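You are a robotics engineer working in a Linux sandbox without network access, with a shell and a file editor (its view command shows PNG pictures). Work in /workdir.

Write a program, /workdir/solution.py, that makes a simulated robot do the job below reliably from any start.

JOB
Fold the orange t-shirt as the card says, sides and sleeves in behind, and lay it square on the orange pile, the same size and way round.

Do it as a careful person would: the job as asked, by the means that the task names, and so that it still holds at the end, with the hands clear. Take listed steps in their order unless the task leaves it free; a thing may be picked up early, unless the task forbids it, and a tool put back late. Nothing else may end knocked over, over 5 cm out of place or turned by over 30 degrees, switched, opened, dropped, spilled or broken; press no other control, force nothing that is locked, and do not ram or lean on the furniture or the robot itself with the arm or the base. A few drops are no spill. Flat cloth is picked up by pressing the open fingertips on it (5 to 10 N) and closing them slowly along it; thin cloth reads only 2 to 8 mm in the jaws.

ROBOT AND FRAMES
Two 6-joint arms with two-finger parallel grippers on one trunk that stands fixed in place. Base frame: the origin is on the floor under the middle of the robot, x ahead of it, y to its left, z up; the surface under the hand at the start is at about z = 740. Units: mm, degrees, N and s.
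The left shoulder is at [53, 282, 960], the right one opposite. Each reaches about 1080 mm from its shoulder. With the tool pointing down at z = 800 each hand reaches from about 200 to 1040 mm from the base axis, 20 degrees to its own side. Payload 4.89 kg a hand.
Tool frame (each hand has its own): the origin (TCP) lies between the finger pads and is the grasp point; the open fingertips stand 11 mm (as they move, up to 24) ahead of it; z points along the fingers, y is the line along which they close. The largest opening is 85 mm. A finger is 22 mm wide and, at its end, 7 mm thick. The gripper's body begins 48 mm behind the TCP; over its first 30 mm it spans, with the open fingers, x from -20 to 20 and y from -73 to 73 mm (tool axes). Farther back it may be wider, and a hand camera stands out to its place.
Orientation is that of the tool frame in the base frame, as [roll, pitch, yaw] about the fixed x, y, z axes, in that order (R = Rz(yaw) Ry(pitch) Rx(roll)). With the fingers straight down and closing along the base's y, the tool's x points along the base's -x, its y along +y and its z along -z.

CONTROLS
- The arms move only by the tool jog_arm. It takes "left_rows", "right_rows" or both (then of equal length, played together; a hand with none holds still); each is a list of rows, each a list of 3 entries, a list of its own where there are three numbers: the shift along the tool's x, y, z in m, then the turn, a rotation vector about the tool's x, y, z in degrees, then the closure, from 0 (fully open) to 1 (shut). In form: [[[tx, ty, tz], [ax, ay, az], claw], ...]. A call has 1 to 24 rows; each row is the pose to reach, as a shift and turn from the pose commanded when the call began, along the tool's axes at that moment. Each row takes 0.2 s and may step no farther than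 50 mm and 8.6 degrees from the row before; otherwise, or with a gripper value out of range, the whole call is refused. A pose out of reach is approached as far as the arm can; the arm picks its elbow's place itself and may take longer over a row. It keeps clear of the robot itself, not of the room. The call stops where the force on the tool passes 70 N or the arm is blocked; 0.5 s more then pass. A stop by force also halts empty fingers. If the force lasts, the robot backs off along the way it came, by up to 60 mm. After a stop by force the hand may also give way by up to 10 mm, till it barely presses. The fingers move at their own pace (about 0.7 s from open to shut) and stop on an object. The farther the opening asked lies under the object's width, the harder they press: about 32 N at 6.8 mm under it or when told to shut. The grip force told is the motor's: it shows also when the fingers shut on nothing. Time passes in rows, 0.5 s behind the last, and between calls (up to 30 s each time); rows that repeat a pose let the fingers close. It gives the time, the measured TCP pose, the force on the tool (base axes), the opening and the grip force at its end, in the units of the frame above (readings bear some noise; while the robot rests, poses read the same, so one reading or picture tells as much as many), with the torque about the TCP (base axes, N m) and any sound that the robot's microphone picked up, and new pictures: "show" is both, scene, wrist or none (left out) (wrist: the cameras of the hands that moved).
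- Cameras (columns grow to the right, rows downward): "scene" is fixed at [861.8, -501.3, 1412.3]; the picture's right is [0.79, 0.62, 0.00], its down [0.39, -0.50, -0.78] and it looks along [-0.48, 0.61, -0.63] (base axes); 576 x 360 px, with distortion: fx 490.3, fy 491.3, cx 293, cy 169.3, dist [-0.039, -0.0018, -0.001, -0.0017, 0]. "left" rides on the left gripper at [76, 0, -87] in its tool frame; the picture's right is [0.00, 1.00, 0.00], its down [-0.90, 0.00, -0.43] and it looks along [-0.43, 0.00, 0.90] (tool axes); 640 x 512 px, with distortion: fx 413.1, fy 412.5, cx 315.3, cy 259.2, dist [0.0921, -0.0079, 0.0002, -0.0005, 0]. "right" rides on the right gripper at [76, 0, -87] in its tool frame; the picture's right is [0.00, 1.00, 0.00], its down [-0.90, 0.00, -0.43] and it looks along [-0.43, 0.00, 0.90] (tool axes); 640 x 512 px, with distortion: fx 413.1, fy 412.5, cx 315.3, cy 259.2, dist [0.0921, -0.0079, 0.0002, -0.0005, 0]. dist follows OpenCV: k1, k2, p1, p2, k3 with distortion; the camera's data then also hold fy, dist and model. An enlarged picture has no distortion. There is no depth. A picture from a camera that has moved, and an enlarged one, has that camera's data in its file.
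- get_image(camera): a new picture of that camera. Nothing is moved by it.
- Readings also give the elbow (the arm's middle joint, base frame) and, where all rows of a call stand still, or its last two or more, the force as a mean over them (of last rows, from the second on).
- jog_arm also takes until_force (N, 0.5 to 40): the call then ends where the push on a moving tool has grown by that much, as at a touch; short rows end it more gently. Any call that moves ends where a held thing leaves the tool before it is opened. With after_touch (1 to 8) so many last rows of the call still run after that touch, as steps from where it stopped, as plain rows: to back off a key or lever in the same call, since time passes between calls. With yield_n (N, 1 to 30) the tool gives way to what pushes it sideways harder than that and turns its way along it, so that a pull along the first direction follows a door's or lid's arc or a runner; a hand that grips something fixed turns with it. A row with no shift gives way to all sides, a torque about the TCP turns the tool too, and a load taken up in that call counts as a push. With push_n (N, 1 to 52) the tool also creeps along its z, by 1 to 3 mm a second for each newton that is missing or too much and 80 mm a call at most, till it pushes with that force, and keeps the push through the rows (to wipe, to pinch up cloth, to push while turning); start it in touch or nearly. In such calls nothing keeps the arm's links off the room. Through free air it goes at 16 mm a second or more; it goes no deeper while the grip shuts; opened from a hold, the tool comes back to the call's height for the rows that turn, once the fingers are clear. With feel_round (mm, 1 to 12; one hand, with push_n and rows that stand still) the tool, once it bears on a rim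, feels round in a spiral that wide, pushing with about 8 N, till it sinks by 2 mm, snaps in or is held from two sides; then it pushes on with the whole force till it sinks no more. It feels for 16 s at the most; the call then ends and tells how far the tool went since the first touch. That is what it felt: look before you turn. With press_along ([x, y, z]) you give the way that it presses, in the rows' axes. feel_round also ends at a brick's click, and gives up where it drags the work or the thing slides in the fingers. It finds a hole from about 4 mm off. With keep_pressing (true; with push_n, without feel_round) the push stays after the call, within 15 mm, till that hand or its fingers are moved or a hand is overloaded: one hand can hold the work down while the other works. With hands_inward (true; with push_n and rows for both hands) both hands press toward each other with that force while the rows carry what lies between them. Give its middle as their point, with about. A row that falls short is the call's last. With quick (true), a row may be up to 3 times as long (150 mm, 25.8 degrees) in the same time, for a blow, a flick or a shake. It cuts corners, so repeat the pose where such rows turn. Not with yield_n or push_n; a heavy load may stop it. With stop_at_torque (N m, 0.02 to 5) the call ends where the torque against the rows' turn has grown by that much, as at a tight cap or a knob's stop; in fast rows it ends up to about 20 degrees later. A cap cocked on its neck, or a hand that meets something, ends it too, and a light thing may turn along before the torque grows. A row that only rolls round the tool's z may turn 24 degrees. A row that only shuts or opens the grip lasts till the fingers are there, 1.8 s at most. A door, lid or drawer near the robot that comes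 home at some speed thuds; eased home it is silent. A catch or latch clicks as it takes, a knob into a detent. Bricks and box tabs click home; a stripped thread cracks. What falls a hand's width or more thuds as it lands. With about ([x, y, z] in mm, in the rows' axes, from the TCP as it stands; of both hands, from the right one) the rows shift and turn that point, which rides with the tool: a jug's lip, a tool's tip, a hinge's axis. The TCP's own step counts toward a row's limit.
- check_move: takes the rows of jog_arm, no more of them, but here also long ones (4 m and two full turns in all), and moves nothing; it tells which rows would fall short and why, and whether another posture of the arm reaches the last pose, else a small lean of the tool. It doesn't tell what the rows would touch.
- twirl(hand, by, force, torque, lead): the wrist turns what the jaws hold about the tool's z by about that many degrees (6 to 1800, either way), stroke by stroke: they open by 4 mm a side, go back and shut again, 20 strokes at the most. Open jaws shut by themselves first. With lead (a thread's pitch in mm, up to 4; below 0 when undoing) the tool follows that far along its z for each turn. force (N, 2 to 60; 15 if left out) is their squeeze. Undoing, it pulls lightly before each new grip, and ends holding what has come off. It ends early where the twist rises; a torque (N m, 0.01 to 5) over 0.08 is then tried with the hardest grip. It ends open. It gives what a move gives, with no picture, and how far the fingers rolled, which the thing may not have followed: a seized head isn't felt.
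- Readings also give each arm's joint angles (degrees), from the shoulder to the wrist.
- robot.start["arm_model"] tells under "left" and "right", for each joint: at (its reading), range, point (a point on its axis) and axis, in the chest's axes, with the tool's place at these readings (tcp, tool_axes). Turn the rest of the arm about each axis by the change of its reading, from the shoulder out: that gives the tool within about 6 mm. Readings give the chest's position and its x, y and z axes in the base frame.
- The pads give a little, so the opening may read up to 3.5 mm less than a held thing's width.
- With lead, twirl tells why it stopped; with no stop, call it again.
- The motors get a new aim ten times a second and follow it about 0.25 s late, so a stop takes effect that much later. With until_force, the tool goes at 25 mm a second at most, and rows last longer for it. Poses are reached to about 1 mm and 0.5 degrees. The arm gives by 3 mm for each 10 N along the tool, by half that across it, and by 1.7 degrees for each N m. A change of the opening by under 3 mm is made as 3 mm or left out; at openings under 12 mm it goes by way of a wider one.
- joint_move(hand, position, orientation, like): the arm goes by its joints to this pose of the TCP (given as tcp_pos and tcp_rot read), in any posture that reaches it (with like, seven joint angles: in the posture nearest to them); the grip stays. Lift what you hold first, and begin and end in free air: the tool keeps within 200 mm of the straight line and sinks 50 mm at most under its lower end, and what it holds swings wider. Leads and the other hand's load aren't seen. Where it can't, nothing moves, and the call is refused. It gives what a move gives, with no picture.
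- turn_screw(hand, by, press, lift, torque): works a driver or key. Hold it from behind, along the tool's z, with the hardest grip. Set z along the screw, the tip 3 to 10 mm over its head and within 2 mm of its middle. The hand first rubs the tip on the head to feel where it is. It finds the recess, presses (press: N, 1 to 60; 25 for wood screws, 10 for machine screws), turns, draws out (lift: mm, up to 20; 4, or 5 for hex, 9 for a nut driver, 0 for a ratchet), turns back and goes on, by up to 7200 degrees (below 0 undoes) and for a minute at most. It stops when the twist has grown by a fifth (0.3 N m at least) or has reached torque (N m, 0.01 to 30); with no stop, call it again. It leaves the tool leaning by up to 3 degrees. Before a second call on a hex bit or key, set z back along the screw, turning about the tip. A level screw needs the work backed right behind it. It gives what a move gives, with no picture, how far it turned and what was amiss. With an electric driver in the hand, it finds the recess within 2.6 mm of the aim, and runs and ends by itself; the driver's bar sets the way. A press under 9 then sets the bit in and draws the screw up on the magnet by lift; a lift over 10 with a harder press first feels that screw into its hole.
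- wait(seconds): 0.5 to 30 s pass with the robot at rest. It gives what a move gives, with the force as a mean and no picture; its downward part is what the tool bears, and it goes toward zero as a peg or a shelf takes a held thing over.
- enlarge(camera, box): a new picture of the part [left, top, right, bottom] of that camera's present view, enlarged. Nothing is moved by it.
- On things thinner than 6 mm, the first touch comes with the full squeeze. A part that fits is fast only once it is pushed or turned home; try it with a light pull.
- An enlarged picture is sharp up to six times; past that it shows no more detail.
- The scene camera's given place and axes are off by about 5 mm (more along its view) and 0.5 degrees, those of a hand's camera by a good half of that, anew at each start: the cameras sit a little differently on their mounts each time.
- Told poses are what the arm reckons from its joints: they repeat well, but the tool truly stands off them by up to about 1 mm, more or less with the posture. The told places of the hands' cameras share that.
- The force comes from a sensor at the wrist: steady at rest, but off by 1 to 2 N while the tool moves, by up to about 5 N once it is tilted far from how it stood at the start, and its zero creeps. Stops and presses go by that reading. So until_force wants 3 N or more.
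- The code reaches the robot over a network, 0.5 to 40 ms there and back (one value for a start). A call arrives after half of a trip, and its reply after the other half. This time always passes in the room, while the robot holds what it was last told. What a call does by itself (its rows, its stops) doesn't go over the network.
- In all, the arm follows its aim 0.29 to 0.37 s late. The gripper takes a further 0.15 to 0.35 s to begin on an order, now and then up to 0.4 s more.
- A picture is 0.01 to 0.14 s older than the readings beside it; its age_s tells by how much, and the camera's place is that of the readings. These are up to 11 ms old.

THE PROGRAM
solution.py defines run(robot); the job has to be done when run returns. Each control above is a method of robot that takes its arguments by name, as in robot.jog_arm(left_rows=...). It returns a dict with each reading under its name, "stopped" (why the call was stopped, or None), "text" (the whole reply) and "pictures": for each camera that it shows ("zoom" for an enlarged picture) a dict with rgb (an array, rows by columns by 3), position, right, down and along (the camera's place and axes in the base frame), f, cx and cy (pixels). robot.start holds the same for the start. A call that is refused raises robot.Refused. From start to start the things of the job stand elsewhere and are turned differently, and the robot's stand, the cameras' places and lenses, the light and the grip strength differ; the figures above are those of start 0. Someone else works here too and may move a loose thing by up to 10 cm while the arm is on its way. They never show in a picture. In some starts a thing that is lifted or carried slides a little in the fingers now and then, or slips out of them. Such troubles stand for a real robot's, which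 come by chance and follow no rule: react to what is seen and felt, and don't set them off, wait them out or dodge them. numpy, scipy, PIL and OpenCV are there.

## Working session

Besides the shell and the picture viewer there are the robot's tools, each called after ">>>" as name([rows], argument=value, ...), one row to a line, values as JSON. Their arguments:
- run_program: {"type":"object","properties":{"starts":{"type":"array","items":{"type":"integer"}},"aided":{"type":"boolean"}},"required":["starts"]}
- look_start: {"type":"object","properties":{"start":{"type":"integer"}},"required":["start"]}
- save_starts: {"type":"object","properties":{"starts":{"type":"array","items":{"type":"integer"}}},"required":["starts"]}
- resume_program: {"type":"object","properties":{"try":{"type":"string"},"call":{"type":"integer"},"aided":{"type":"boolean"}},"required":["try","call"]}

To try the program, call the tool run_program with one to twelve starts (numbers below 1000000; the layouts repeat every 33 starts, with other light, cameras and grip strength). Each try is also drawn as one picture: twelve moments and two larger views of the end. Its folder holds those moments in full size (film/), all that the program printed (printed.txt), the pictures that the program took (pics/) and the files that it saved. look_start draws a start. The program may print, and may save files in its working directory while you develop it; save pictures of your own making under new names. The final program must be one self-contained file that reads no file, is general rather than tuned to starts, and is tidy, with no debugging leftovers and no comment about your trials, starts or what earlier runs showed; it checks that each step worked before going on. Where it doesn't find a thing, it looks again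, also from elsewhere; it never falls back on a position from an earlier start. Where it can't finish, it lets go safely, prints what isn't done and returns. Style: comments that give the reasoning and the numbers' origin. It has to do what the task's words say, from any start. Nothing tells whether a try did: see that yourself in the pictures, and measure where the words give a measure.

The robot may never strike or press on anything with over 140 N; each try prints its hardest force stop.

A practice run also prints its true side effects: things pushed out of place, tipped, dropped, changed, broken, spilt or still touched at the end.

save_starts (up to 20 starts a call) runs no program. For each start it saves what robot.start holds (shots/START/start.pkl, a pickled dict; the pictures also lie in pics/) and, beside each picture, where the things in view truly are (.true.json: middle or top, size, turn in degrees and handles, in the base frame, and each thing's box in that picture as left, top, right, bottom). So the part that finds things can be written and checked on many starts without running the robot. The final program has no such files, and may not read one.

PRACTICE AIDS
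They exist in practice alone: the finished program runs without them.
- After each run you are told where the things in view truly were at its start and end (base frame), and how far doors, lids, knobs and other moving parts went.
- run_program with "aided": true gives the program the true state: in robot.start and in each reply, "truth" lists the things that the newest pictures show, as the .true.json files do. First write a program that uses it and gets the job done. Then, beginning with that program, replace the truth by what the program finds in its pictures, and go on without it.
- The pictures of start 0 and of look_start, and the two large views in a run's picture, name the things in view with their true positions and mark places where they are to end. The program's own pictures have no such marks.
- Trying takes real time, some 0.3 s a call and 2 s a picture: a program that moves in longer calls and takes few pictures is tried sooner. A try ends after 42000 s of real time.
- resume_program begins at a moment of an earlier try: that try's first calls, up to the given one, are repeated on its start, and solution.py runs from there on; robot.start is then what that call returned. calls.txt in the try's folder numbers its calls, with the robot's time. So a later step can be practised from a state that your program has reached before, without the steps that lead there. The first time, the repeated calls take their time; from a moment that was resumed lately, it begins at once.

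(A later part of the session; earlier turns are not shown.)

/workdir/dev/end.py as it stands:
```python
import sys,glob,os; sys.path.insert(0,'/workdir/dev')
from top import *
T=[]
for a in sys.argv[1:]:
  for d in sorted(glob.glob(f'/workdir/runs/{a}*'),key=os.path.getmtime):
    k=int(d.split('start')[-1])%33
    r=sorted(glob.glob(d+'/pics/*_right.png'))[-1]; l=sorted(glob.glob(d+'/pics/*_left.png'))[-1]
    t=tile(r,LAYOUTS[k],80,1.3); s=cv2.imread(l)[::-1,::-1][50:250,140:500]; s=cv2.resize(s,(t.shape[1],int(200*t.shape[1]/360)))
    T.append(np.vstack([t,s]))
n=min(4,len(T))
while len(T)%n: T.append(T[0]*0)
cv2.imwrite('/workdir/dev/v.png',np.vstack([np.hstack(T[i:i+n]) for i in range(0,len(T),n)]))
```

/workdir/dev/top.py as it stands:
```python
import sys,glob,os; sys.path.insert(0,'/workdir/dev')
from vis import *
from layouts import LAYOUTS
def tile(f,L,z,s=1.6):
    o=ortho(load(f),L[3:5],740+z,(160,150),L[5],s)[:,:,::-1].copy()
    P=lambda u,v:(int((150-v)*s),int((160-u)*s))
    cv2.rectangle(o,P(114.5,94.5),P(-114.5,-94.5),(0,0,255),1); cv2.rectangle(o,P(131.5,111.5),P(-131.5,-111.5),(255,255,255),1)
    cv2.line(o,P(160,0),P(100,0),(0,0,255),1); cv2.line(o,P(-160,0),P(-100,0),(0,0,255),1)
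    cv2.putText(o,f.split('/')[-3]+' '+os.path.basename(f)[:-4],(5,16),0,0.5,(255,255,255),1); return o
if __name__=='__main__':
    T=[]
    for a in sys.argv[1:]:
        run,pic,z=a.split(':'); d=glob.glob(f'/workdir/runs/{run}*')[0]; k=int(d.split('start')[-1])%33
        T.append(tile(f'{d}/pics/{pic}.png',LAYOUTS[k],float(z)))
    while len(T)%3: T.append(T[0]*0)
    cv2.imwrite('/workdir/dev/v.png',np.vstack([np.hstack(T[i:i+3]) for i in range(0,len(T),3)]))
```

>>> run_program(starts=[17,3,8,16], aided=true)

```text
start 17: the program ran to its end; ended at 126 s after 50 calls; force stops 0; side effects: none; picture: runs/038_start17/film.png
truly, at the start (base frame, mm): orange t-shirt middle [608.0, -47.0, 742.0], its own corners (two of the hem, then the upper outer ends) [[372.0, -208.0, 742.0], [381.0, 125.0, 742.0], [730.0, 202.0, 743.0], [716.0, -303.0, 743.0]], the middle of its top edge [811.0, -53.0, 742.0], 100% lying open; folded orange t-shirt middle [531.0, -477.0, 792.0], turned -70.0 degrees; folded orange t-shirt middle [535.0, -473.0, 771.0], turned -69.0 degrees; folded orange t-shirt middle [532.0, -479.0, 750.0], turned -71.0 degrees
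truly, at the end (base frame, mm): orange t-shirt middle [521.0, -481.0, 816.0], its own corners (two of the hem, then the upper outer ends) [[596.0, -437.0, 810.0], [613.0, -490.0, 807.0], [541.0, -405.0, 819.0], [582.0, -521.0, 825.0]], the middle of its top edge [630.0, -446.0, 804.0], 26% lying open; folded orange t-shirt middle [531.0, -477.0, 792.0], turned -70.0 degrees; folded orange t-shirt middle [535.0, -473.0, 771.0], turned -69.0 degrees; folded orange t-shirt middle [532.0, -479.0, 750.0], turned -71.0 degrees
op 38.0
      mismatch 0.00 refit [ 1.2  4.  -0.4]
   pinched t 71.5 call 27 l: w 6.9 g 20.1 F [0.1, -0.9, 7.9] r: w 85.3 g 0.0 F [1.0, -0.6, 0.2]
   holds t 80.5 call 29 l: w 5.6 g 17.3 F [-1.0, 1.2, 0.4] r: w 85.3 g 0.0 F [0.9, -0.4, 0.8]
      mismatch 0.00 refit 
SEEN folded packet [710.4  33.9] 189.4 t 84.6 call 31 edges  [0,-1,-2,-3,-2] [-2,-1,0,-2,-2] [-2,0,2,0,0]
      seen truth own [[200, -8, 3], [200, 22, 5], [138, -70, 8], [134, 62, 14]] neck [213, -1, 2] corners [[10, 80, 21], [5, -79, 11], [207, -88, 12], [204, 88, 9]] top 36.0
   packet [710.4  33.9] 189.4 length 225.1
      packet truth own [[200, -8, 3], [200, 22, 5], [138, -70, 8], [134, 62, 14]] neck [213, -1, 2] corners [[10, 80, 21], [5, -79, 11], [207, -88, 12], [204, 88, 9]] top 36.0
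      print True [ 528.6 -477.6   20.7] err [-2.4  0.3  0.7]
      mismatch 0.02 refit [ 3.  -2.  -0.7]
   pinched t 95.7 call 35 l: w 7.6 g 14.8 F [4.0, 0.9, 9.1] r: w 8.0 g 17.8 F [3.6, 0.6, 8.8]
      print True [ 529.1 -475.1   21.3] err [-1.1  2.5  1.3]
      print False [ 526.1 -479.8    0. ] err [ -5.5  -1.  -20. ]
   !! left hand would fall short: row 5, 6 (row 5: the arm would meet the other arm; short by 9.0 mm and 0.0 degrees; no clear posture reaches the last pose from here; it does with the tool turned by [-3.0, 13.0, -6.0] degrees about the base axes)
   !! right hand would fall short: row 6 (row 6: the arm would meet the other arm; short by 20.0 mm and 3.0 degrees; another posture of the arm reaches the last pose)
   !! left hand would fall short: row 6, 7 (row 6: the arm would meet the other arm; short by 6.0 mm and 1.0 degrees; another posture of the arm reaches the last pose)
   !! right hand would fall short: row 7 (row 7: the arm would meet the other arm; short by 33.0 mm and 2.0 degrees; another posture of the arm reaches the last pose)
   holds t 109.3 call 42 l: w 6.9 g 12.7 F [2.9, -1.0, 2.9] r: w 7.6 g 16.3 F [1.7, 0.1, 0.7]
   !! left hand out of reach, approached as far as the arm can: row 5 (row 5: the arm would meet the other arm; short by 15.0 mm and 3.0 degrees)
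Trouble with the folded packet: a pose was out of reach
      mismatch 0.33 refit 
      mismatch 0.38 refit 
      mismatch 0.39 refit 
Not done: the shirt is not folded and on its pile (nothing on the table looks like the folded packet).
      END truth own [[75, 15, 70], [73, -40, 67], [34, 64, 79], [33, -59, 85]] neck [104, -5, 64] corners [[93, -93, 67], [102, 87, 69], [-104, 79, 87], [-107, -82, 86]] top 95.0

start 3: the program ran to its end; ended at 120 s after 43 calls; force stops 0; side effects: none; picture: runs/038_start3/film.png
truly, at the start (base frame, mm): orange t-shirt middle [637.0, -23.0, 742.0], its own corners (two of the hem, then the upper outer ends) [[370.0, -123.0, 742.0], [457.0, 199.0, 742.0], [814.0, 191.0, 743.0], [682.0, -296.0, 743.0]], the middle of its top edge [833.0, -76.0, 742.0], 100% lying open; folded orange t-shirt middle [605.0, -465.0, 792.0], turned -110.0 degrees; folded orange t-shirt middle [610.0, -463.0, 771.0], turned -108.0 degrees; folded orange t-shirt middle [602.0, -465.0, 750.0], turned -111.0 degrees
truly, at the end (base frame, mm): orange t-shirt middle [596.0, -462.0, 817.0], its own corners (two of the hem, then the upper outer ends) [[673.0, -474.0, 808.0], [657.0, -524.0, 810.0], [660.0, -416.0, 821.0], [623.0, -531.0, 829.0]], the middle of its top edge [703.0, -504.0, 804.0], 27% lying open; folded orange t-shirt middle [605.0, -465.0, 792.0], turned -110.0 degrees; folded orange t-shirt middle [610.0, -463.0, 771.0], turned -108.0 degrees; folded orange t-shirt middle [602.0, -465.0, 750.0], turned -111.0 degrees
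0]
   holds t 40.6 call 15 l: w 2.1 g 33.7 F [0.3, -0.6, 0.9] r: w 2.4 g 4.6 F [-0.7, 0.0, 0.4]
      mismatch 0.01 refit 
      mismatch 0.74 refit 
SEEN shirt with both sides folded [412.8  46.8] -16.5 t 44.9 call 17 edges  [8,2,-1,-1,-1] [-4,-3,0,2,1] [0,-2,-2,-3,-4]
      seen truth own [[10, 8, 20], [12, 19, 13], [354, -67, 11], [354, 67, 14]] neck [431, 2, 2] corners [[428, 84, 4], [5, 86, 5], [0, -71, 14], [430, -81, 4]] top 23.0
      mismatch 0.00 refit [ 0.5 -1.8 -2. ]
   pinched t 53.5 call 20 l: w 5.7 g 5.6 F [-2.4, 1.4, 7.2] r: w 3.3 g 41.5 F [-2.2, 1.7, 7.2]
   holds t 58.2 call 21 l: w 3.3 g 41.4 F [-0.8, 0.2, 0.4] r: w 2.7 g 41.5 F [0.5, -0.9, 0.1]
      mismatch 0.00 refit 
      mismatch 0.63 refit 
SEEN folded packet [624.9 -16.8] -16.1 t 62.9 call 23 edges  [2,0,-1,-3,-3] [-1,-2,-2,0,2] [-1,-1,-1,-2,-3]
      seen truth own [[199, 8, 5], [201, 29, 6], [131, -68, 9], [135, 67, 10]] neck [211, -1, 2] corners [[204, 87, 10], [7, 84, 22], [2, -82, 15], [202, -88, 11]] top 35.0
   packet [626.1 -17.1] -16.1 length 216.6
      packet truth own [[197, 8, 5], [200, 29, 6], [130, -68, 9], [134, 67, 10]] neck [209, -1, 2] corners [[203, 87, 10], [6, 84, 22], [1, -82, 15], [201, -88, 11]] top 35.0
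      mismatch 0.00 refit [1.4 3.6 0.2]
   pinched t 71.5 call 26 l: w 6.3 g 32.6 F [-0.9, 0.9, 7.6] r: w 85.2 g 0.0 F [1.4, 0.1, -0.5]
   holds t 80.8 call 28 l: w 5.1 g 28.3 F [-0.3, 1.2, 0.9] r: w 85.2 g 0.0 F [1.1, -0.2, -0.7]
      mismatch 0.00 refit 
SEEN folded packet [715.9 -22.3] 172.3 t 85.3 call 30 edges  [1,-3,-4,-4,-3] [-2,-2,-2,-2,-1] [-2,0,4,2,0]
      seen truth own [[201, 6, 4], [202, 24, 6], [135, -70, 9], [141, 64, 11]] neck [214, -2, 2] corners [[4, -78, 12], [211, -85, 4], [205, 87, 9], [9, 82, 21]] top 36.0
   packet [716.4 -22.3] 172.3 length 226.2
      packet truth own [[201, 6, 4], [202, 24, 6], [136, -70, 9], [141, 64, 11]] neck [215, -2, 2] corners [[5, -78, 12], [212, -85, 4], [206, 87, 9], [10, 82, 21]] top 36.0
      print True [ 603.4 -463.3  -19.2] err [-2.1  1.1  0.8]
      mismatch 0.02 refit [ 3.9 -2.3 -0.9]
   pinched t 96.5 call 34 l: w 8.4 g 5.2 F [3.8, -1.0, 9.8] r: w 7.5 g 15.9 F [3.6, 1.0, 9.6]
      print False None 
      print False None 
   holds t 110.8 call 39 l: w 5.1 g 37.8 F [1.1, -1.6, 1.8] r: w 7.2 g 14.1 F [1.7, 0.0, -0.2]
      END truth own [[67, 15, 68], [69, -38, 70], [35, 65, 81], [39, -56, 89]] neck [105, -3, 64] corners [[105, 89, 68], [-103, 81, 85], [-107, -83, 84], [96, -91, 66]] top 100.0

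start 8: the program ran to its end; ended at 98 s after 35 calls; force stops 0; side effects: none; picture: runs/038_start8/film.png
truly, at the start (base frame, mm): orange t-shirt middle [603.0, 50.0, 742.0], its own corners (two of the hem, then the upper outer ends) [[434.0, -180.0, 742.0], [331.0, 136.0, 742.0], [634.0, 325.0, 743.0], [790.0, -154.0, 743.0]], the middle of its top edge [796.0, 113.0, 742.0], 100% lying open; folded orange t-shirt middle [611.0, -407.0, 792.0], turned -118.0 degrees; folded orange t-shirt middle [616.0, -401.0, 771.0], turned -117.0 degrees; folded orange t-shirt middle [608.0, -404.0, 750.0], turned -119.0 degrees
truly, at the end (base frame, mm): orange t-shirt middle [580.0, 20.0, 752.0], its own corners (two of the hem, then the upper outer ends) [[490.0, 36.0, 744.0], [493.0, 19.0, 746.0], [556.0, 87.0, 747.0], [531.0, -37.0, 749.0]], the middle of its top edge [470.0, 49.0, 742.0], 26% lying open; folded orange t-shirt middle [611.0, -407.0, 792.0], turned -118.0 degrees; folded orange t-shirt middle [616.0, -401.0, 771.0], turned -117.0 degrees; folded orange t-shirt middle [608.0, -404.0, 750.0], turned -119.0 degrees
 1.8 g 34.8 F [0.7, -2.9, 7.3] r: w 2.1 g 44.7 F [1.1, -1.4, 7.7]
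   holds t 38.6 call 15 l: w 1.0 g 34.5 F [0.8, 1.3, 0.2] r: w 2.1 g 45.3 F [0.4, 0.0, -0.4]
      mismatch 0.00 refit 
      mismatch 0.46 refit 
SEEN shirt with both sides folded [378.6 -18.2] 18.1 t 42.9 call 17 edges  [2,2,1,1,3] [1,1,3,4,2] [-2,-2,-2,-2,-2]
      seen truth own [[14, -6, 11], [11, 11, 15], [354, -60, 10], [353, 65, 14]] neck [432, -6, 2] corners [[427, -87, 3], [426, 87, 5], [2, 78, 9], [0, -71, 10]] top 25.0
      mismatch 0.00 refit [ 0.  -2.3 -1. ]
   pinched t 51.5 call 20 l: w 3.1 g 44.8 F [-1.5, -0.7, 6.2] r: w 3.5 g 39.1 F [-1.1, 0.7, 6.2]
   holds t 56.3 call 21 l: w 3.1 g 44.8 F [-0.4, -0.5, 1.4] r: w 3.5 g 39.5 F [0.2, 1.3, 0.4]
      mismatch 0.00 refit 
      mismatch 0.63 refit 
SEEN folded packet [595.5  46.5] 20.2 t 60.9 call 23 edges  [3,2,2,2,0] [2,0,1,3,6] [-2,-2,-2,-3,-5]
      seen truth own [[190, 3, 3], [183, 20, 6], [134, -60, 8], [135, 66, 11]] neck [211, -6, 2] corners [[206, -87, 3], [207, 85, 4], [6, 80, 26], [4, -84, 11]] top 36.0
   packet [597.4  47.2] 20.2 length 217.4
      packet truth own [[188, 3, 3], [181, 20, 6], [132, -60, 8], [133, 66, 11]] neck [209, -6, 2] corners [[204, -87, 3], [205, 85, 4], [4, 80, 26], [2, -84, 11]] top 36.0
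      mismatch 0.01 refit [ 1.1  1.1 -1.1]
   pinched t 70.3 call 26 l: w 6.3 g 28.4 F [-2.2, -1.4, 5.9] r: w 85.0 g 0.0 F [1.3, 0.8, -0.2]
   holds t 85.9 call 29 l: w 3.8 g 44.8 F [-0.1, 0.2, 2.3] r: w 85.0 g 0.0 F [1.7, 0.8, -0.1]
   !! left hand out of reach, approached as far as the arm can: row 8 (row 8: the arm would meet the other arm; short by 16.0 mm and 0.0 degrees)
Trouble with the folded packet: a pose was out of reach
   !! left hand out of reach, approached as far as the arm can: row 4 (row 4: the arm would meet the other arm; short by 3.0 mm and 0.0 degrees)
While backing off: a pose was out of reach
   !! left hand out of reach, approached as far as the arm can: row 1 (row 1: the arm would meet the other arm; short by 73.0 mm and 19.0 degrees)
Not done: the shirt is not folded and on its pile (a pose was out of reach).
   !! left hand out of reach, approached as far as the arm can: row 7 (row 7: the arm would meet the other arm; short by 6.0 mm and 0.0 degrees)
While backing off: a pose was out of reach
      END truth own [[-315, 334, 4], [-304, 321, 6], [-280, 410, 7], [-244, 289, 9]] neck [-339, 336, 2] corners [[-158, 468, 9], [-358, 416, 5], [-305, 250, 3], [-115, 315, 24]] top 35.0

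start 16: the program ran to its end; ended at 113 s after 43 calls; force stops 0; side effects: none; picture: runs/038_start16/film.png
truly, at the start (base frame, mm): orange t-shirt middle [646.0, -47.0, 742.0], its own corners (two of the hem, then the upper outer ends) [[399.0, -189.0, 742.0], [432.0, 142.0, 742.0], [785.0, 193.0, 743.0], [735.0, -309.0, 743.0]], the middle of its top edge [848.0, -67.0, 742.0], 100% lying open; folded orange t-shirt middle [659.0, -474.0, 792.0], turned -79.0 degrees; folded orange t-shirt middle [665.0, -463.0, 771.0], turned -78.0 degrees; folded orange t-shirt middle [661.0, -470.0, 750.0], turned -80.0 degrees
truly, at the end (base frame, mm): orange t-shirt middle [649.0, -475.0, 815.0], its own corners (two of the hem, then the upper outer ends) [[733.0, -420.0, 805.0], [738.0, -487.0, 808.0], [693.0, -419.0, 823.0], [708.0, -520.0, 820.0]], the middle of its top edge [767.0, -452.0, 804.0], 28% lying open; folded orange t-shirt middle [659.0, -474.0, 792.0], turned -79.0 degrees; folded orange t-shirt middle [665.0, -463.0, 771.0], turned -78.0 degrees; folded orange t-shirt middle [661.0, -470.0, 750.0], turned -80.0 degrees
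.7 call 15 l: w 1.6 g 32.9 F [0.8, 0.3, 1.0] r: w 2.0 g 33.0 F [0.0, -0.3, 0.7]
      mismatch 0.00 refit 
      mismatch 0.72 refit 
SEEN shirt with both sides folded [410.5  -6.2] -7.5 t 41.9 call 17 edges  [5,2,1,2,4] [2,1,3,4,2] [-1,-2,-2,-3,-4]
      seen truth own [[11, 8, 17], [15, 10, 19], [356, -54, 12], [354, 64, 13]] neck [433, -4, 2] corners [[427, 88, 5], [4, 79, 11], [0, -71, 2], [429, -86, 3]] top 22.0
      mismatch 0.00 refit [ 1.9 -0.9 -1.2]
   pinched t 50.0 call 20 l: w 4.3 g 4.0 F [-1.9, 0.5, 5.9] r: w 5.9 g 5.5 F [-2.2, 1.3, 7.0]
   holds t 54.6 call 21 l: w 3.2 g 32.6 F [-0.7, -0.5, 0.3] r: w 3.6 g 32.4 F [-0.9, 0.5, 0.8]
      mismatch 0.00 refit 
      mismatch 0.39 refit 
SEEN folded packet [632.4 -37.7] -6.8 t 58.9 call 23 edges  [4,3,3,2,2] [2,2,2,3,6] [-2,-2,-2,-3,-3]
      seen truth own [[201, 3, 3], [198, 9, 3], [135, -55, 10], [136, 65, 10]] neck [212, -4, 2] corners [[208, 88, 4], [1, 80, 11], [3, -86, 11], [203, -92, 9]] top 34.0
   packet [634.6 -38. ] -6.8 length 216.9
      packet truth own [[198, 3, 3], [196, 9, 3], [133, -55, 10], [134, 65, 10]] neck [209, -4, 2] corners [[205, 88, 4], [-1, 80, 11], [0, -86, 11], [201, -92, 9]] top 34.0
      mismatch 0.00 refit [2.5 1.5 0.8]
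   pinched t 67.3 call 26 l: w 4.9 g 32.5 F [-0.6, 1.2, 5.5] r: w 85.1 g 0.0 F [-0.1, 0.0, 0.0]
   holds t 76.3 call 28 l: w 4.0 g 32.2 F [-0.5, 0.5, -0.3] r: w 85.1 g 0.0 F [-0.1, -0.3, 0.1]
      mismatch 0.00 refit 
SEEN folded packet [738.   34.1] 190.8 t 80.3 call 30 edges  [1,2,2,3,3] [1,1,1,1,3] [0,1,3,2,0]
      seen truth own [[203, 4, 4], [201, 10, 3], [140, -56, 10], [139, 63, 10]] neck [216, -3, 2] corners [[3, 76, 9], [7, -84, 12], [209, -90, 11], [207, 88, 4]] top 33.0
   packet [739.   34.3] 190.8 length 228.5
      packet truth own [[204, 4, 4], [202, 10, 3], [141, -56, 10], [140, 63, 10]] neck [217, -3, 2] corners [[4, 76, 9], [8, -84, 12], [210, -90, 11], [208, 88, 4]] top 33.0
      print True [ 656.8 -474.2   11.4] err [-2.2  0.2  0.4]
      mismatch 0.01 refit [ 2.8 -1.8  0.2]
   pinched t 91.3 call 34 l: w 7.6 g 23.6 F [2.8, 1.0, 9.6] r: w 8.5 g 21.0 F [3.0, 0.7, 9.1]
      print False None 
      print False [ 652.2 -456.1    0. ] err [ -3.2  18.9 -11. ]
   holds t 104.6 call 39 l: w 6.5 g 18.8 F [1.4, 0.5, 1.9] r: w 6.8 g 17.0 F [1.4, 0.1, -0.6]
      END truth own [[83, 39, 65], [75, -28, 68], [44, 48, 83], [39, -55, 80]] neck [110, 1, 64] corners [[104, -90, 69], [107, 92, 69], [-105, 84, 85], [-111, -77, 77]] top 94.0
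```

```bash
cd /workdir && python3 dev/end.py 038 && cat dev/log.py && cat runs/038_start8/printed.txt | head -40
```

```text
# ---- practice logging
def _truth(r, name='orange t-shirt'):
    T = r.get('truth') or []
    T = T['things'] if isinstance(T, dict) else T
    return [t for t in T if t['name'] == name]
_S = {'calls': 0, 'pile': None}
def _tell(job, F, tag):
    r = job.arms.reading; uv = lambda p: [int(round(a)) for a in (*F.local(np.array(p)), p[2] - TABLE)]
    t = _truth(r)
    if t:
        t = t[0]; print(f'      {tag} truth own', [uv(c) for c in t['own_corners']], 'neck', uv(t['neck']), 'corners', [uv(c) for c in t['corners']], 'top', t['top_z'] - TABLE)
    P = _truth(r, 'folded orange t-shirt')
    if P:
        p = max(P, key=lambda t: t['centre'][2])
        if p['centre'][2] > 785: _S['pile'] = Frame(p['centre'], wrapped(p['yaw'] + 90))
def _wrap(name, after):
    f = getattr(Job, name)
    def g(self, *a, **k):
        out = f(self, *a, **k); after(self, out, *a); return out
    setattr(Job, name, g)
def _state(job):
    r = job.arms.reading
    return f"t {r['time_s']} call {_S['calls']} " + ' '.join(f"{h[0]}: w {r[h + '_opening']} g {r[h + '_grasp_force']} F {r[h + '_wrist_force']}" for h in HANDS)
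def _rec(job, out, *a):
    pts, ns = border(job.stage.corners); off = edge_offsets(job.views, job.shirt, pts, ns, job.stage.height, 20)
    cut = np.r_[0, np.nonzero(np.abs(np.diff(ns, axis=0)).sum(1) > 1e-6)[0] + 1, len(pts)]; txt = ''
    for a, b in zip(cut, cut[1:]):
        if b - a > 15: txt += ' ' + str([None if np.isnan(c).all() else int(round(np.nanmedian(c))) for c in np.array_split(off[a:b], 5)]).replace(' ', '')
    print('SEEN', job.stage.name, np.round(job.shirt.origin[:2], 1), round(job.shirt.yaw, 1), _state(job).split(' l:')[0], 'edges', txt); _tell(job, job.shirt, 'seen')
_wrap('recognise', _rec)
_wrap('pinch', lambda job, out, *a: print('   pinched', _state(job)))
_let_go = Job.let_go
def _lg(job, *a): print('   holds', _state(job)); _let_go(job, *a)
Job.let_go = _lg
_wrap('measure_packet', lambda job, out: (print('   packet', np.round(out[0].origin[:2], 1), round(out[0].yaw, 1), 'length %.1f' % out[1]), _tell(job, out[0], 'packet')))
_mismatch = mismatch
def mismatch(views, frame, corners, height, slack=9.0):
    m = _mismatch(views, frame, corners, height, slack); g = fit(views, frame, corners, height)
    print('      mismatch %.2f' % m, 'refit', np.round([*frame.local(g(*middle_of(corners))) - middle_of(corners), g.yaw - frame.yaw], 1) if slack != 9 else '')
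    return m
_find_print = find_print
def find_print(view, height):
    f, whole = _find_print(view, height); T = _S['pile']
    print('      print', whole, None if f is None else np.round([*f.origin[:2], f.yaw], 1), '' if f is None or T is None else 'err %s' % np.round([*T.local(f.origin), f.yaw - T.yaw], 1))
    return f, whole
_move = Arms.move
def _counted(robot):
    class R:
        Refused = robot.Refused; start = robot.start
        def __getattr__(s, n):
            def f(**k):
                _S['calls'] += 1; r = getattr(robot, n)(**k)
                for l in r['text'].split('\n'):
                    if 'short by' in l or 'sound' in l: print('   !!', l[:250])
                P = _truth(r, 'folded orange t-shirt')
                if P and max(t['centre'][2] for t in P) > 785:
                    p = max(P, key=lambda t: t['centre'][2]); _S['pile'] = Frame(p['centre'], wrapped(p['yaw'] + 90))
                return r
            return f
    return R()
def inspect(job):
    P = _S['pile'] or job.pile
    job.look(P(0, 0, 80), 330.0, 130.0); _tell(job, P, 'END')
    near = along_crease(P.yaw, -1, 0)
    job.arms.views({'left': [Pose(P(0, 290, 110), leaning(upright(P.yaw - 90), P.V, 35), OPEN)], 'right': [eye('right', P(0, 0, 80), 300.0)]}, quick=True)
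_run = run
_init = Job.__init__
def _keep(self, robot): _init(self, robot); _S['job'] = self
Job.__init__ = _keep
def run(robot):
    _run(_counted(robot))
    try: inspect(_S['job'])
    except Trouble as t: print('inspect', t)
_wrap('calibrate', lambda job, out: print('   offsets', [np.round(job.arms.camera_offset[h], 1).tolist() for h in HANDS]))
      print False [ 634.  -328.4    0. ] err [-16.6  80.2  28. ]
      print True [ 609.8 -407.6  -27.5] err [-0.8 -1.1  0.5]
      mismatch 0.00 refit 
SEEN open shirt [380.4 -22.3] 18.0 t 1.7 call 1 edges  [-2,-2,-2,-2,-2] [-2,-2,-2,-2,-2] [-1,0,0,-2,None] [-4,-3,-2,-2,0] [-1,-2,-1,-1,-2] [-2,-2,-2,-2,-2] [-1,-1,-1,-2,-2]
      seen truth own [[2, -167, 2], [2, 166, 2], [348, 252, 3], [349, -252, 3]] neck [437, 0, 2] corners [[349, -252, 3], [348, 252, 3], [2, 166, 2], [2, -167, 2]] top 8.0
      mismatch 0.01 refit 
SEEN open shirt [384.  -21.5] 18.0 t 8.3 call 4 edges  [-1,-1,-1,-1,-1] [0,0,0,0,0] [2,3,2,1,0] [0,2,2,2,2] [0,1,0,0,1] [-2,-2,-2,-1,-1] [0,0,0,0,0]
      seen truth own [[-2, -166, 2], [-2, 166, 2], [345, 252, 3], [345, -252, 3]] neck [433, 0, 2] corners [[345, -252, 3], [345, 252, 3], [-2, 166, 2], [-2, -166, 2]] top 8.0
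   offsets [[0.0, 4.0, -6.3], [1.1, 0.1, 5.2]]
      print True [ 610.3 -405.9  -27.2] err [-1.1  0.7  0.8]
      mismatch 0.00 refit [0.2 0.7 0. ]
   pinched t 18.9 call 8 l: w 2.1 g 44.6 F [0.4, 2.4, 6.7] r: w 2.1 g 35.4 F [1.1, 2.4, 6.6]
   holds t 22.8 call 9 l: w 2.1 g 45.1 F [-0.3, -0.2, 0.5] r: w 1.8 g 34.8 F [1.4, 1.0, -0.6]
      mismatch 0.01 refit 
      mismatch 0.37 refit 
SEEN shirt with one side folded [380.4 -18.9] 17.8 t 27.1 call 11 edges  [0,-1,-2,-2,0] [0,1,2,1,1] [0,0,0,0,0] [-1,-1,-1,-2,-2] [0,0,0,0,1]
      seen truth own [[-1, -166, 2], [12, -3, 14], [355, -68, 10], [346, -252, 2]] neck [433, 2, 2] corners [[346, -252, 2], [429, 84, 5], [0, 72, 13], [-1, -166, 2]] top 19.0
      mismatch 0.00 refit [ 0.2 -0.4 -0.1]
   pinched t 34.8 call 14 l: w 1.8 g 34.8 F [0.7, -2.9, 7.3] r: w 2.1 g 44.7 F [1.1, -1.4, 7.7]
   holds t 38.6 call 15 l: w 1.0 g 34.5 F [0.8, 1.3, 0.2] r: w 2.1 g 45.3 F [0.4, 0.0, -0.4]
      mismatch 0.00 refit 
      mismatch 0.46 refit 
SEEN shirt with both sides folded [378.6 -18.2] 18.1 t 42.9 call 17 edges  [2,2,1,1,3] [1,1,3,4,2] [-2,-2,-2,-2,-2]
      seen truth own [[14, -6, 11], [11, 11, 15], [354, -60, 10], [353, 65, 14]] neck [432, -6, 2] corners [[427, -87, 3], [426, 87, 5], [2, 78, 9], [0, -71, 10]] top 25.0
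      mismatch 0.00 refit [ 0.  -2.3 -1. ]
   pinched t 51.5 call 20 l: w 3.1 g 44.8 F [-1.5, -0.7, 6.2] r: w 3.5 g 39.1 F [-1.1, 0.7, 6.2]
   holds t 56.3 call 21 l: w 3.1 g 44.8 F [-0.4, -0.5, 1.4] r: w 3.5 g 39.5 F [0.2, 1.3, 0.4]
      mismatch 0.00 refit 
      mismatch 0.63 refit 
SEEN folded packet [595.5  46.5] 20.2 t 60.9 call 23 edges  [3,2,2,2,0] [2,0,1,3,6] [-2,-2,-2,-3,-5]
      seen truth own [[190, 3, 3], [183, 20, 6], [134, -60, 8], [135, 66, 11]] neck [211, -6, 2] corners [[206, -87, 3], [207, 85, 4], [6, 80, 26], [4, -84, 11]] top 36.0
   packet [597.4  47.2] 20.2 length 217.4
      packet truth own [[188, 3, 3], [181, 20, 6], [132, -60, 8], [133, 66, 11]] neck [209, -6, 2] corners [[204, -87, 3], [205, 85, 4], [4, 80, 26], [2, -84, 11]] top 36.0
      mismatch 0.01 refit [ 1.1  1.1 -1.1]
   pinched t 70.3 call 26 l: w 6.3 g 28.4 F [-2.2, -1.4, 5.9] r: w 85.0 g 0.0 F [1.3, 0.8, -0.2]
   holds t 85.9 call 29 l: w 3.8 g 44.8 F [-0.1, 0.2, 2.3] r: w 85.0 g 0.0 F [1.7, 0.8, -0.1]
   !! left hand out of reach, approached as far as the arm can: row 8 (row 8: the arm would meet the other arm; short by 16.0 mm and 0.0 degrees)
Trouble with the folded packet: a pose was out of reach
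   !! left hand out of reach, approached as far as the arm can: row 4 (row 4: the arm would meet the other arm; short by 3.0 mm and 0.0 degrees)
While backing off: a pose was out of reach
```

View /workdir/dev/v.png

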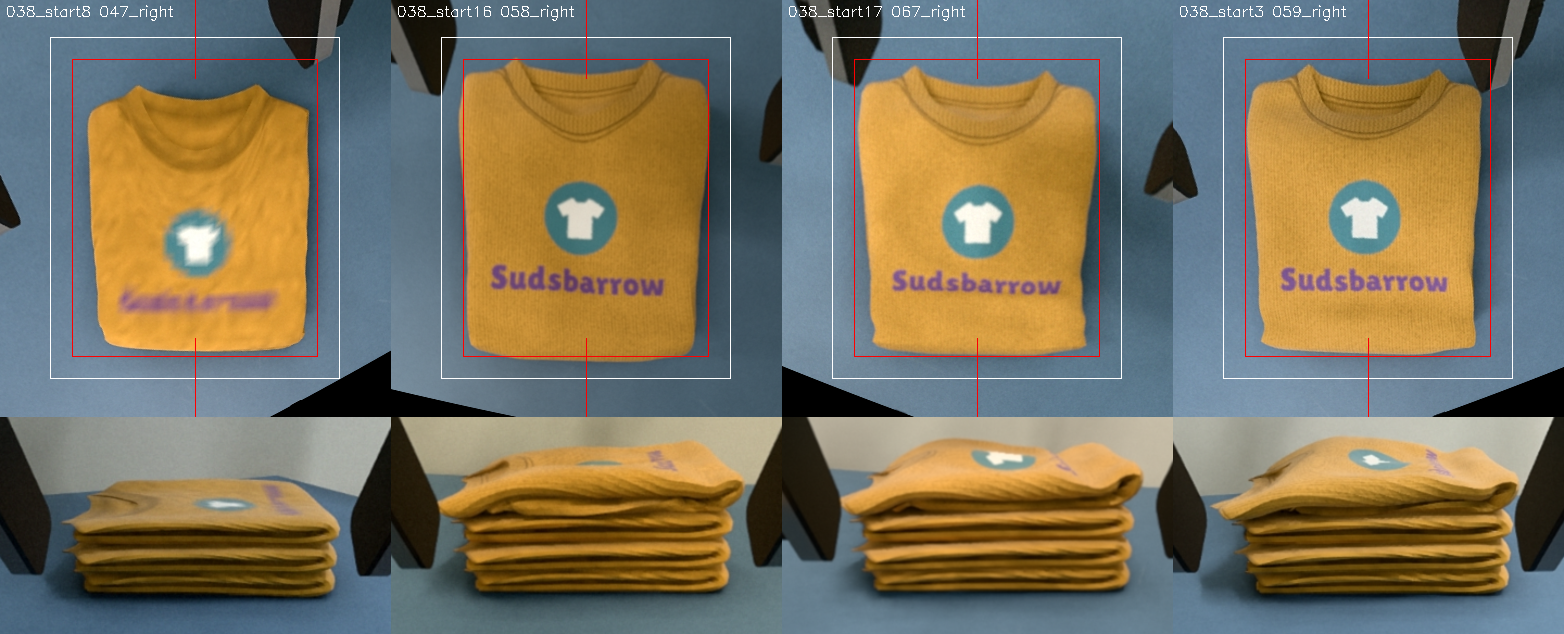

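View /workdir/runs/038_start8/film.png

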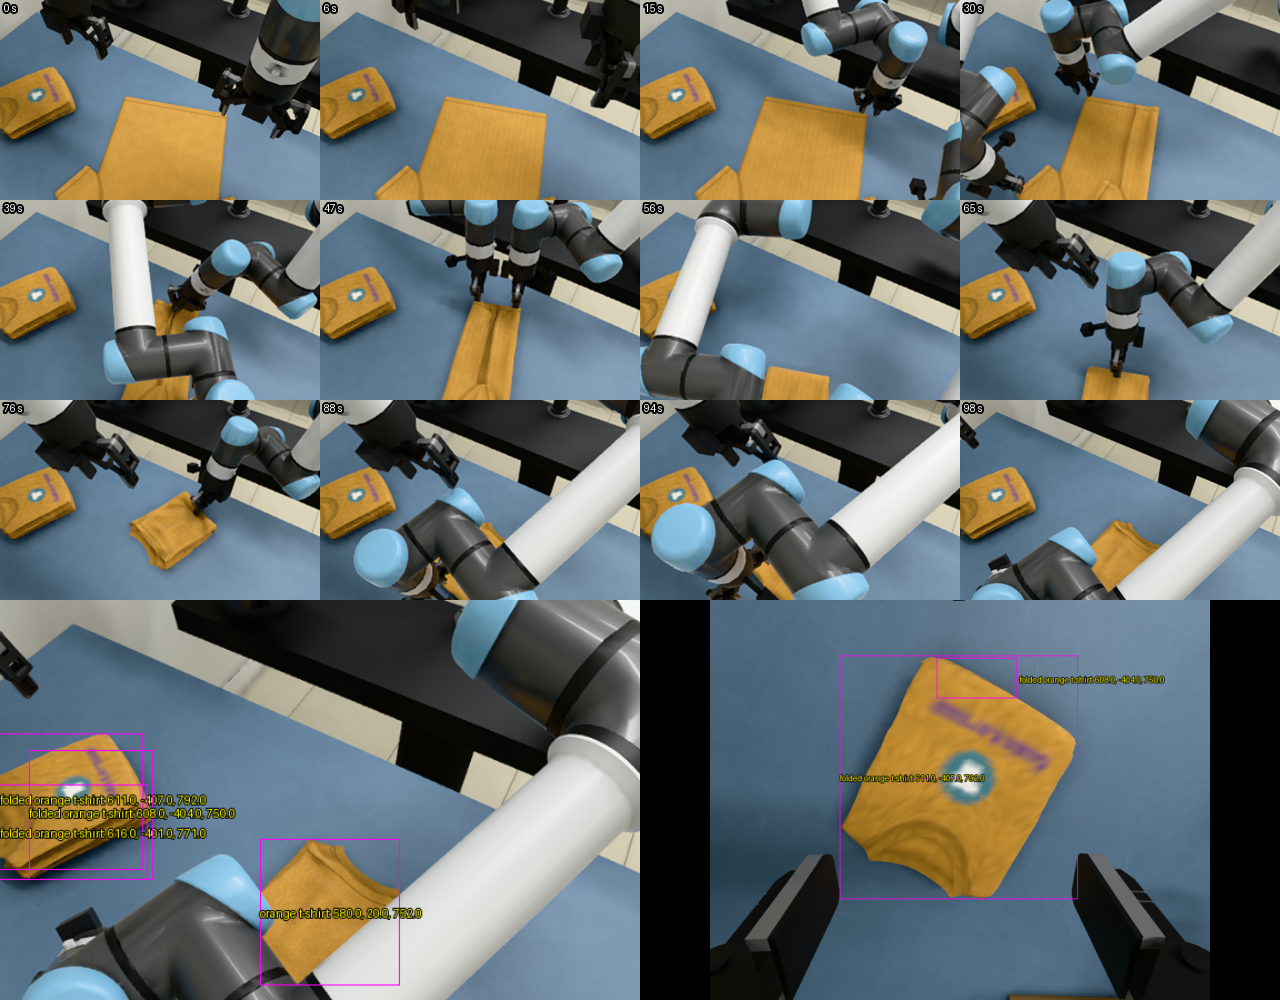

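View /workdir/runs/038_start3/film.png

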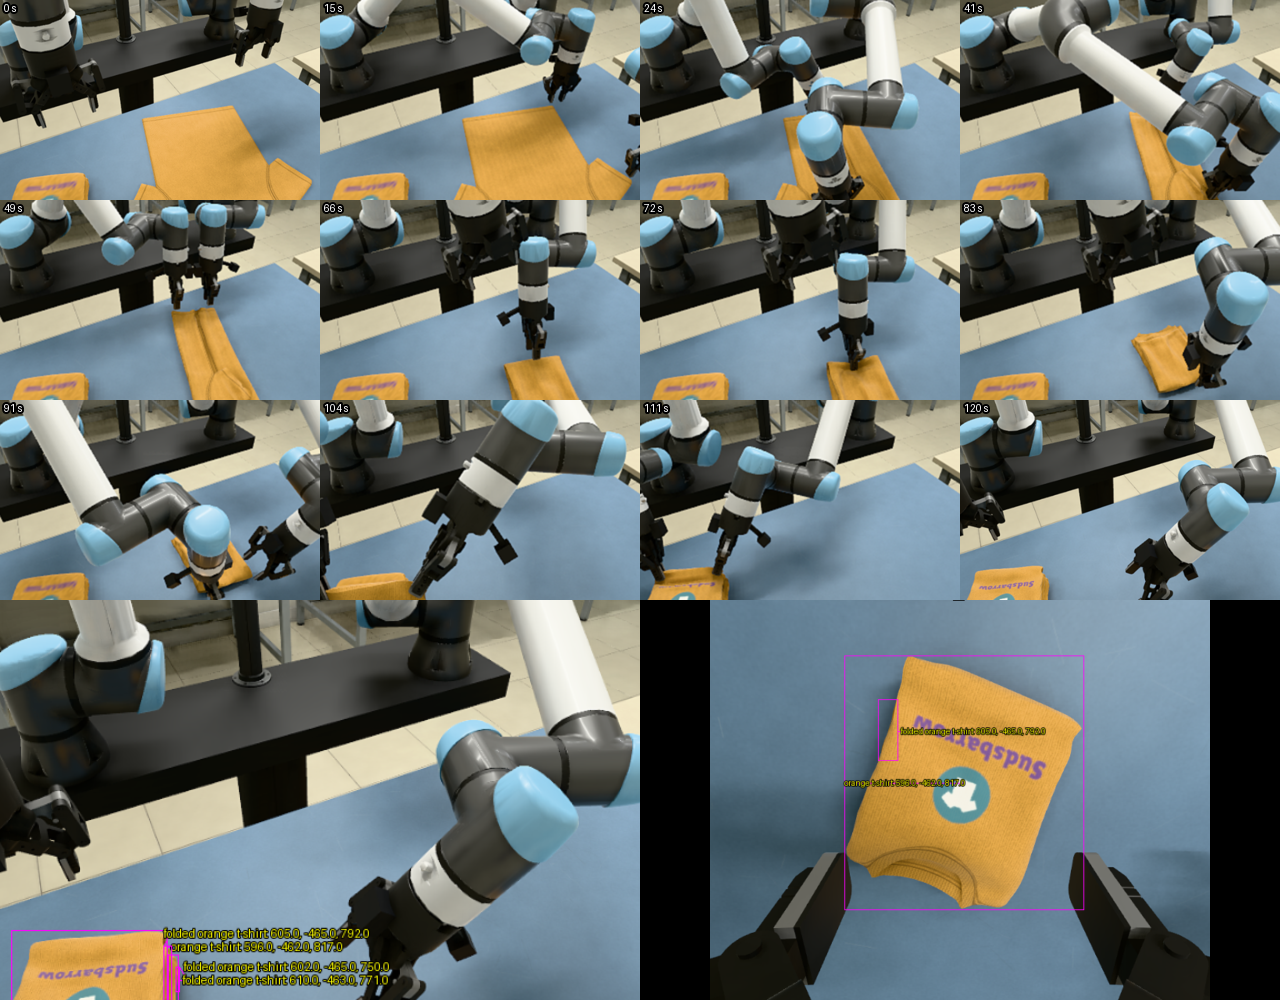

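```bash
cd /workdir && cat dev/survey.py dev/resume.py dev/r.py dev/offline.py dev/top.py; cat runs/038_start3/calls.txt | tail -20; ls runs/038_start3/film
```

```text
LAYOUTS = [[430.5, 61.0, -10.5, 675.0, -403.0, -2.0], [431.0, 15.5, -2.7, 548.0, -481.0, 3.0], [392.0, 19.5, 11.3, 639.0, -355.0, -5.0], [413.5, 38.0, -15.2, 605.0, -465.0, -20.0], [467.5, 84.5, 1.6, 514.0, -279.0, 0.0], [289.0, -52.5, -2.2, 521.0, -560.0, -25.0], [390.0, -38.5, 3.4, 703.0, -498.0, 27.0], [400.0, 43.5, -19.0, 613.0, -468.0, 24.0], [382.5, -22.0, 18.1, 611.0, -407.0, -28.0], [491.0, -74.5, -1.6, 595.0, -422.0, 9.0], [339.0, 110.5, -16.4, 494.0, -372.0, -10.0], [398.5, 93.0, 7.1, 624.0, -365.0, -13.0], [412.0, -5.5, 9.7, 581.0, -365.0, 0.0], [321.5, 64.5, 2.2, 646.0, -420.0, 2.0], [433.0, 98.0, -16.5, 509.0, -365.0, -7.0], [356.0, 8.5, 8.5, 557.0, -437.0, 5.0], [415.5, -23.5, -5.7, 659.0, -474.0, 11.0], [376.5, -41.5, -1.5, 531.0, -477.0, 20.0], [498.5, 82.5, 2.3, 599.0, -353.0, -5.0], [424.0, -111.5, 12.7, 547.0, -443.0, -23.0], [418.0, -68.5, 1.8, 606.0, -448.0, 16.0], [334.0, 84.0, 11.5, 523.0, -271.0, 17.0], [415.5, -46.5, -0.9, 653.0, -503.0, 26.0], [437.0, 127.0, -18.4, 530.0, -362.0, 4.0], [405.5, 76.5, 12.7, 584.0, -357.0, -8.0], [521.0, 83.0, 7.6, 711.0, -395.0, 19.0], [391.0, -35.0, -3.4, 558.0, -450.0, -5.0], [452.5, -73.5, 0.2, 600.0, -395.0, 10.0], [427.5, 40.5, 5.7, 676.0, -395.0, 0.0], [378.5, 135.5, 10.8, 521.0, -348.0, 24.0], [381.0, 74.0, -3.8, 519.0, -397.0, -21.0], [324.5, 146.0, -7.4, 604.0, -409.0, 27.0], [486.0, -104.5, 3.4, 805.0, -470.0, 19.0]]
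SURVEY = range(33)
class FakeRobot:
    Refused = RuntimeError
    def __init__(s, start):
        s.start = {k: v for k, v in start.items() if k != 'pictures'}; s.state = dict(s.start); s.trace = []; s.t = 0
        s.cmd = {h: (np.array(start[h + '_tcp_pos']), Rotation.from_euler('xyz', start[h + '_tcp_rot'], degrees=True).as_matrix()) for h in HANDS}
    def jog_arm(s, quick=False, **kw):
        n = len(kw.get('left_rows') or kw['right_rows']); base = dict(s.cmd); s.t += 0.5 + 0.2 * n
        for k in range(n):
            for h in HANDS:
                if h + '_rows' in kw:
                    t, a, c = kw[h + '_rows'][k]; p, R = base[h]
                    new = (p + R @ np.array(t) * 1000, R @ Rotation.from_rotvec(a, degrees=True).as_matrix())
                    d = np.linalg.norm(new[0] - s.cmd[h][0]); r = np.degrees(Rotation.from_matrix(s.cmd[h][1].T @ new[1]).magnitude())
                    if d > (150 if quick else 49) or r > (25 if quick else 8.2): print('   BIG ROW', h, k, round(d), round(r, 1))
                    s.cmd[h] = new; s.state[h + '_opening'] = max(2.0, 85 * (1 - c))
            s.trace.append({h: (*s.cmd[h], 1 - s.state[h + '_opening'] / 85) for h in HANDS})
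        for h in HANDS:
            s.state[h + '_tcp_pos'] = s.cmd[h][0]; s.state[h + '_tcp_rot'] = Rotation.from_matrix(s.cmd[h][1]).as_euler('xyz', degrees=True)
        return dict(s.state, stopped=None, text='', pictures={h: None for h in HANDS})

def _cm(s, **kw):
    real, B = REAL; tr = s.trace; pre = [tr[i] for i in np.linspace(0, len(tr) - 1, 11).astype(int)]; rows = {}
    for h in HANDS:
        p, R = s.cmd[h]
        poses = [q[h] for q in pre] + [(p + R @ np.array(t) * 1000, R @ Rotation.from_rotvec(a, degrees=True).as_matrix(), c) for t, a, c in kw[h + '_rows']]
        rows[h + '_rows'] = [[(B[h].R.T @ (p - tcp(B[h])) / 1000).tolist(), Rotation.from_matrix(B[h].R.T @ R).as_rotvec(degrees=True).tolist(), float(np.clip(c, 0, 1))] for p, R, c in poses]
    r = real.check_move(**rows)
    if 'short' in r['text']: print('    eased')
    return r
FakeRobot.check_move = _cm
REAL = []
def plan(start, L):
    global camera_offset, View, mismatch, find_pile, packet_ends, search, fit
    pile = Frame(L[3:5], L[5]); View = lambda *p: None; camera_offset = lambda *a: np.zeros(3); mismatch = lambda *a, **k: 0; find_pile = lambda v: (pile, True); packet_ends = lambda *a: (0, 226)
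    R = FakeRobot(start); job = Job(R); parts = []
    search = lambda *a: Frame(L[:2], L[2]); fit = lambda v, f, *a: f
    job.survey(); parts.append(('survey', R.trace)); 
    while True:
        R.trace = [R.trace[-1]]; name = job.stage.name[:5] + job.stage.name[10:16]
        job.outcome = None; job.next_step(); res = job.outcome or (job.stage, job.shirt)
        if job.laid:
            job.look(pile(0, 0, 80), 400); parts.append(('lay', R.trace)); break
        search = lambda *a: res[1]; job.recognise([res]); parts.append((name, R.trace))
    return parts, R.t, job

def run(robot):
    import time
    A = Arms(robot); B = {h: A.pose(h) for h in HANDS}
    REAL[:] = robot, B
    for k in SURVEY:
        t0 = time.time(); parts, T, job = plan(robot.start, LAYOUTS[k]); print(k, LAYOUTS[k], 'sim %.0f s' % T, 'cpu %.1f' % (time.time() - t0), 'turned', np.round(job.shirt.origin[:2]), round(job.shirt.yaw))
        for name, tr in parts:
            for lo, hi in ((0, len(tr) // 2), (len(tr) // 2, len(tr) - 1)):
                idx = sorted(set(np.linspace(0, lo, 7).astype(int)) | set(np.linspace(lo, hi, 17).astype(int)))
                rows = {h + '_rows': [[(B[h].R.T @ (tr[i][h][0] - tcp(B[h])) / 1000).tolist(), Rotation.from_matrix(B[h].R.T @ tr[i][h][1]).as_rotvec(degrees=True).tolist(), float(np.clip(tr[i][h][2], 0, 1))] for i in idx] for h in HANDS}
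                try: t = robot.check_move(**rows)['text']
                except robot.Refused as e: t = 'REFUSED short ' + str(e)
                if 'short' in t:
                    import re
                    m = re.search(r'row (\d+)', t); i = idx[int(m.group(1)) - 1] if m else 0
                    print('   ', name, f'{i}/{len(tr)}', [np.round(tr[i][h][0]).tolist() for h in HANDS], ' | '.join(l[:190] for l in t.split('\n') if 'short' in l).replace('(1 is at the shoulder)', '').replace('hand would fall short', ''))
def _resume_survey(self):
    self.pile = Frame(RESUME['pile'][:2], RESUME['pile'][2]); self.nearest = RESUME['nearest']
    self.stage = STAGES[RESUME['stage']]; self.shirt = Frame(RESUME['shirt'][:2], RESUME['shirt'][2]); _S['calls'] = RESUME['call']
    self.arms.camera_offset = dict(zip(HANDS, np.array(RESUME.get('offsets', np.zeros((2, 3))), float)))
    self.recognise([(self.stage, self.shirt)], [self.arms.view(h) for h in HANDS])
Job.survey = _resume_survey
RESUME = dict(pile=(673.1,-405.1,-2), nearest=401, stage=3, shirt=(739.5,-0.8,180.3), call=26)
E = dict(bite=36, spread=68, aside=(18, 18), lean=12, gap=16, push=9, pile=((675, -403), -2),
         drape=((105, 200, -35), (100, 180, -35), (70, 160, -35), (25, 128, -35), (-20, 88, -33), (-58, 50, -28), (-84, 18, -25)))
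import pickle,sys,types
src=open('/workdir/solution.py').read(); exec(src)
class R:
    Refused=RuntimeError
    start=pickle.load(open('/workdir/shots/0/start.pkl','rb'))
    def check_move(s,**k): return {'text':''}
run(R())
import sys,glob,os; sys.path.insert(0,'/workdir/dev')
from vis import *
from layouts import LAYOUTS
def tile(f,L,z,s=1.6):
    o=ortho(load(f),L[3:5],740+z,(160,150),L[5],s)[:,:,::-1].copy()
    P=lambda u,v:(int((150-v)*s),int((160-u)*s))
    cv2.rectangle(o,P(114.5,94.5),P(-114.5,-94.5),(0,0,255),1); cv2.rectangle(o,P(131.5,111.5),P(-131.5,-111.5),(255,255,255),1)
    cv2.line(o,P(160,0),P(100,0),(0,0,255),1); cv2.line(o,P(-160,0),P(-100,0),(0,0,255),1)
    cv2.putText(o,f.split('/')[-3]+' '+os.path.basename(f)[:-4],(5,16),0,0.5,(255,255,255),1); return o
if __name__=='__main__':
    T=[]
    for a in sys.argv[1:]:
        run,pic,z=a.split(':'); d=glob.glob(f'/workdir/runs/{run}*')[0]; k=int(d.split('start')[-1])%33
        T.append(tile(f'{d}/pics/{pic}.png',LAYOUTS[k],float(z)))
    while len(T)%3: T.append(T[0]*0)
    cv2.imwrite('/workdir/dev/v.png',np.vstack([np.hstack(T[i:i+3]) for i in range(0,len(T),3)]))
24 66.4 s jog_arm
25 67.6 s jog_arm
26 71.5 s jog_arm
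27 77.0 s jog_arm
28 80.8 s jog_arm
29 83.1 s jog_arm
30 85.3 s jog_arm
31 87.3 s jog_arm
32 91.2 s jog_arm
33 92.3 s jog_arm
34 96.5 s jog_arm
35 99.4 s jog_arm
36 104.3 s jog_arm
37 106.8 s jog_arm
38 106.9 s check_move
39 110.8 s jog_arm
40 113.3 s jog_arm
41 115.4 s jog_arm
42 117.8 s jog_arm
43 120.1 s jog_arm
00_0s.png
01_15s.png
02_24s.png
03_41s.png
04_49s.png
05_66s.png
06_72s.png
07_83s.png
08_91s.png
09_104s.png
10_111s.png
11_120s.png
```

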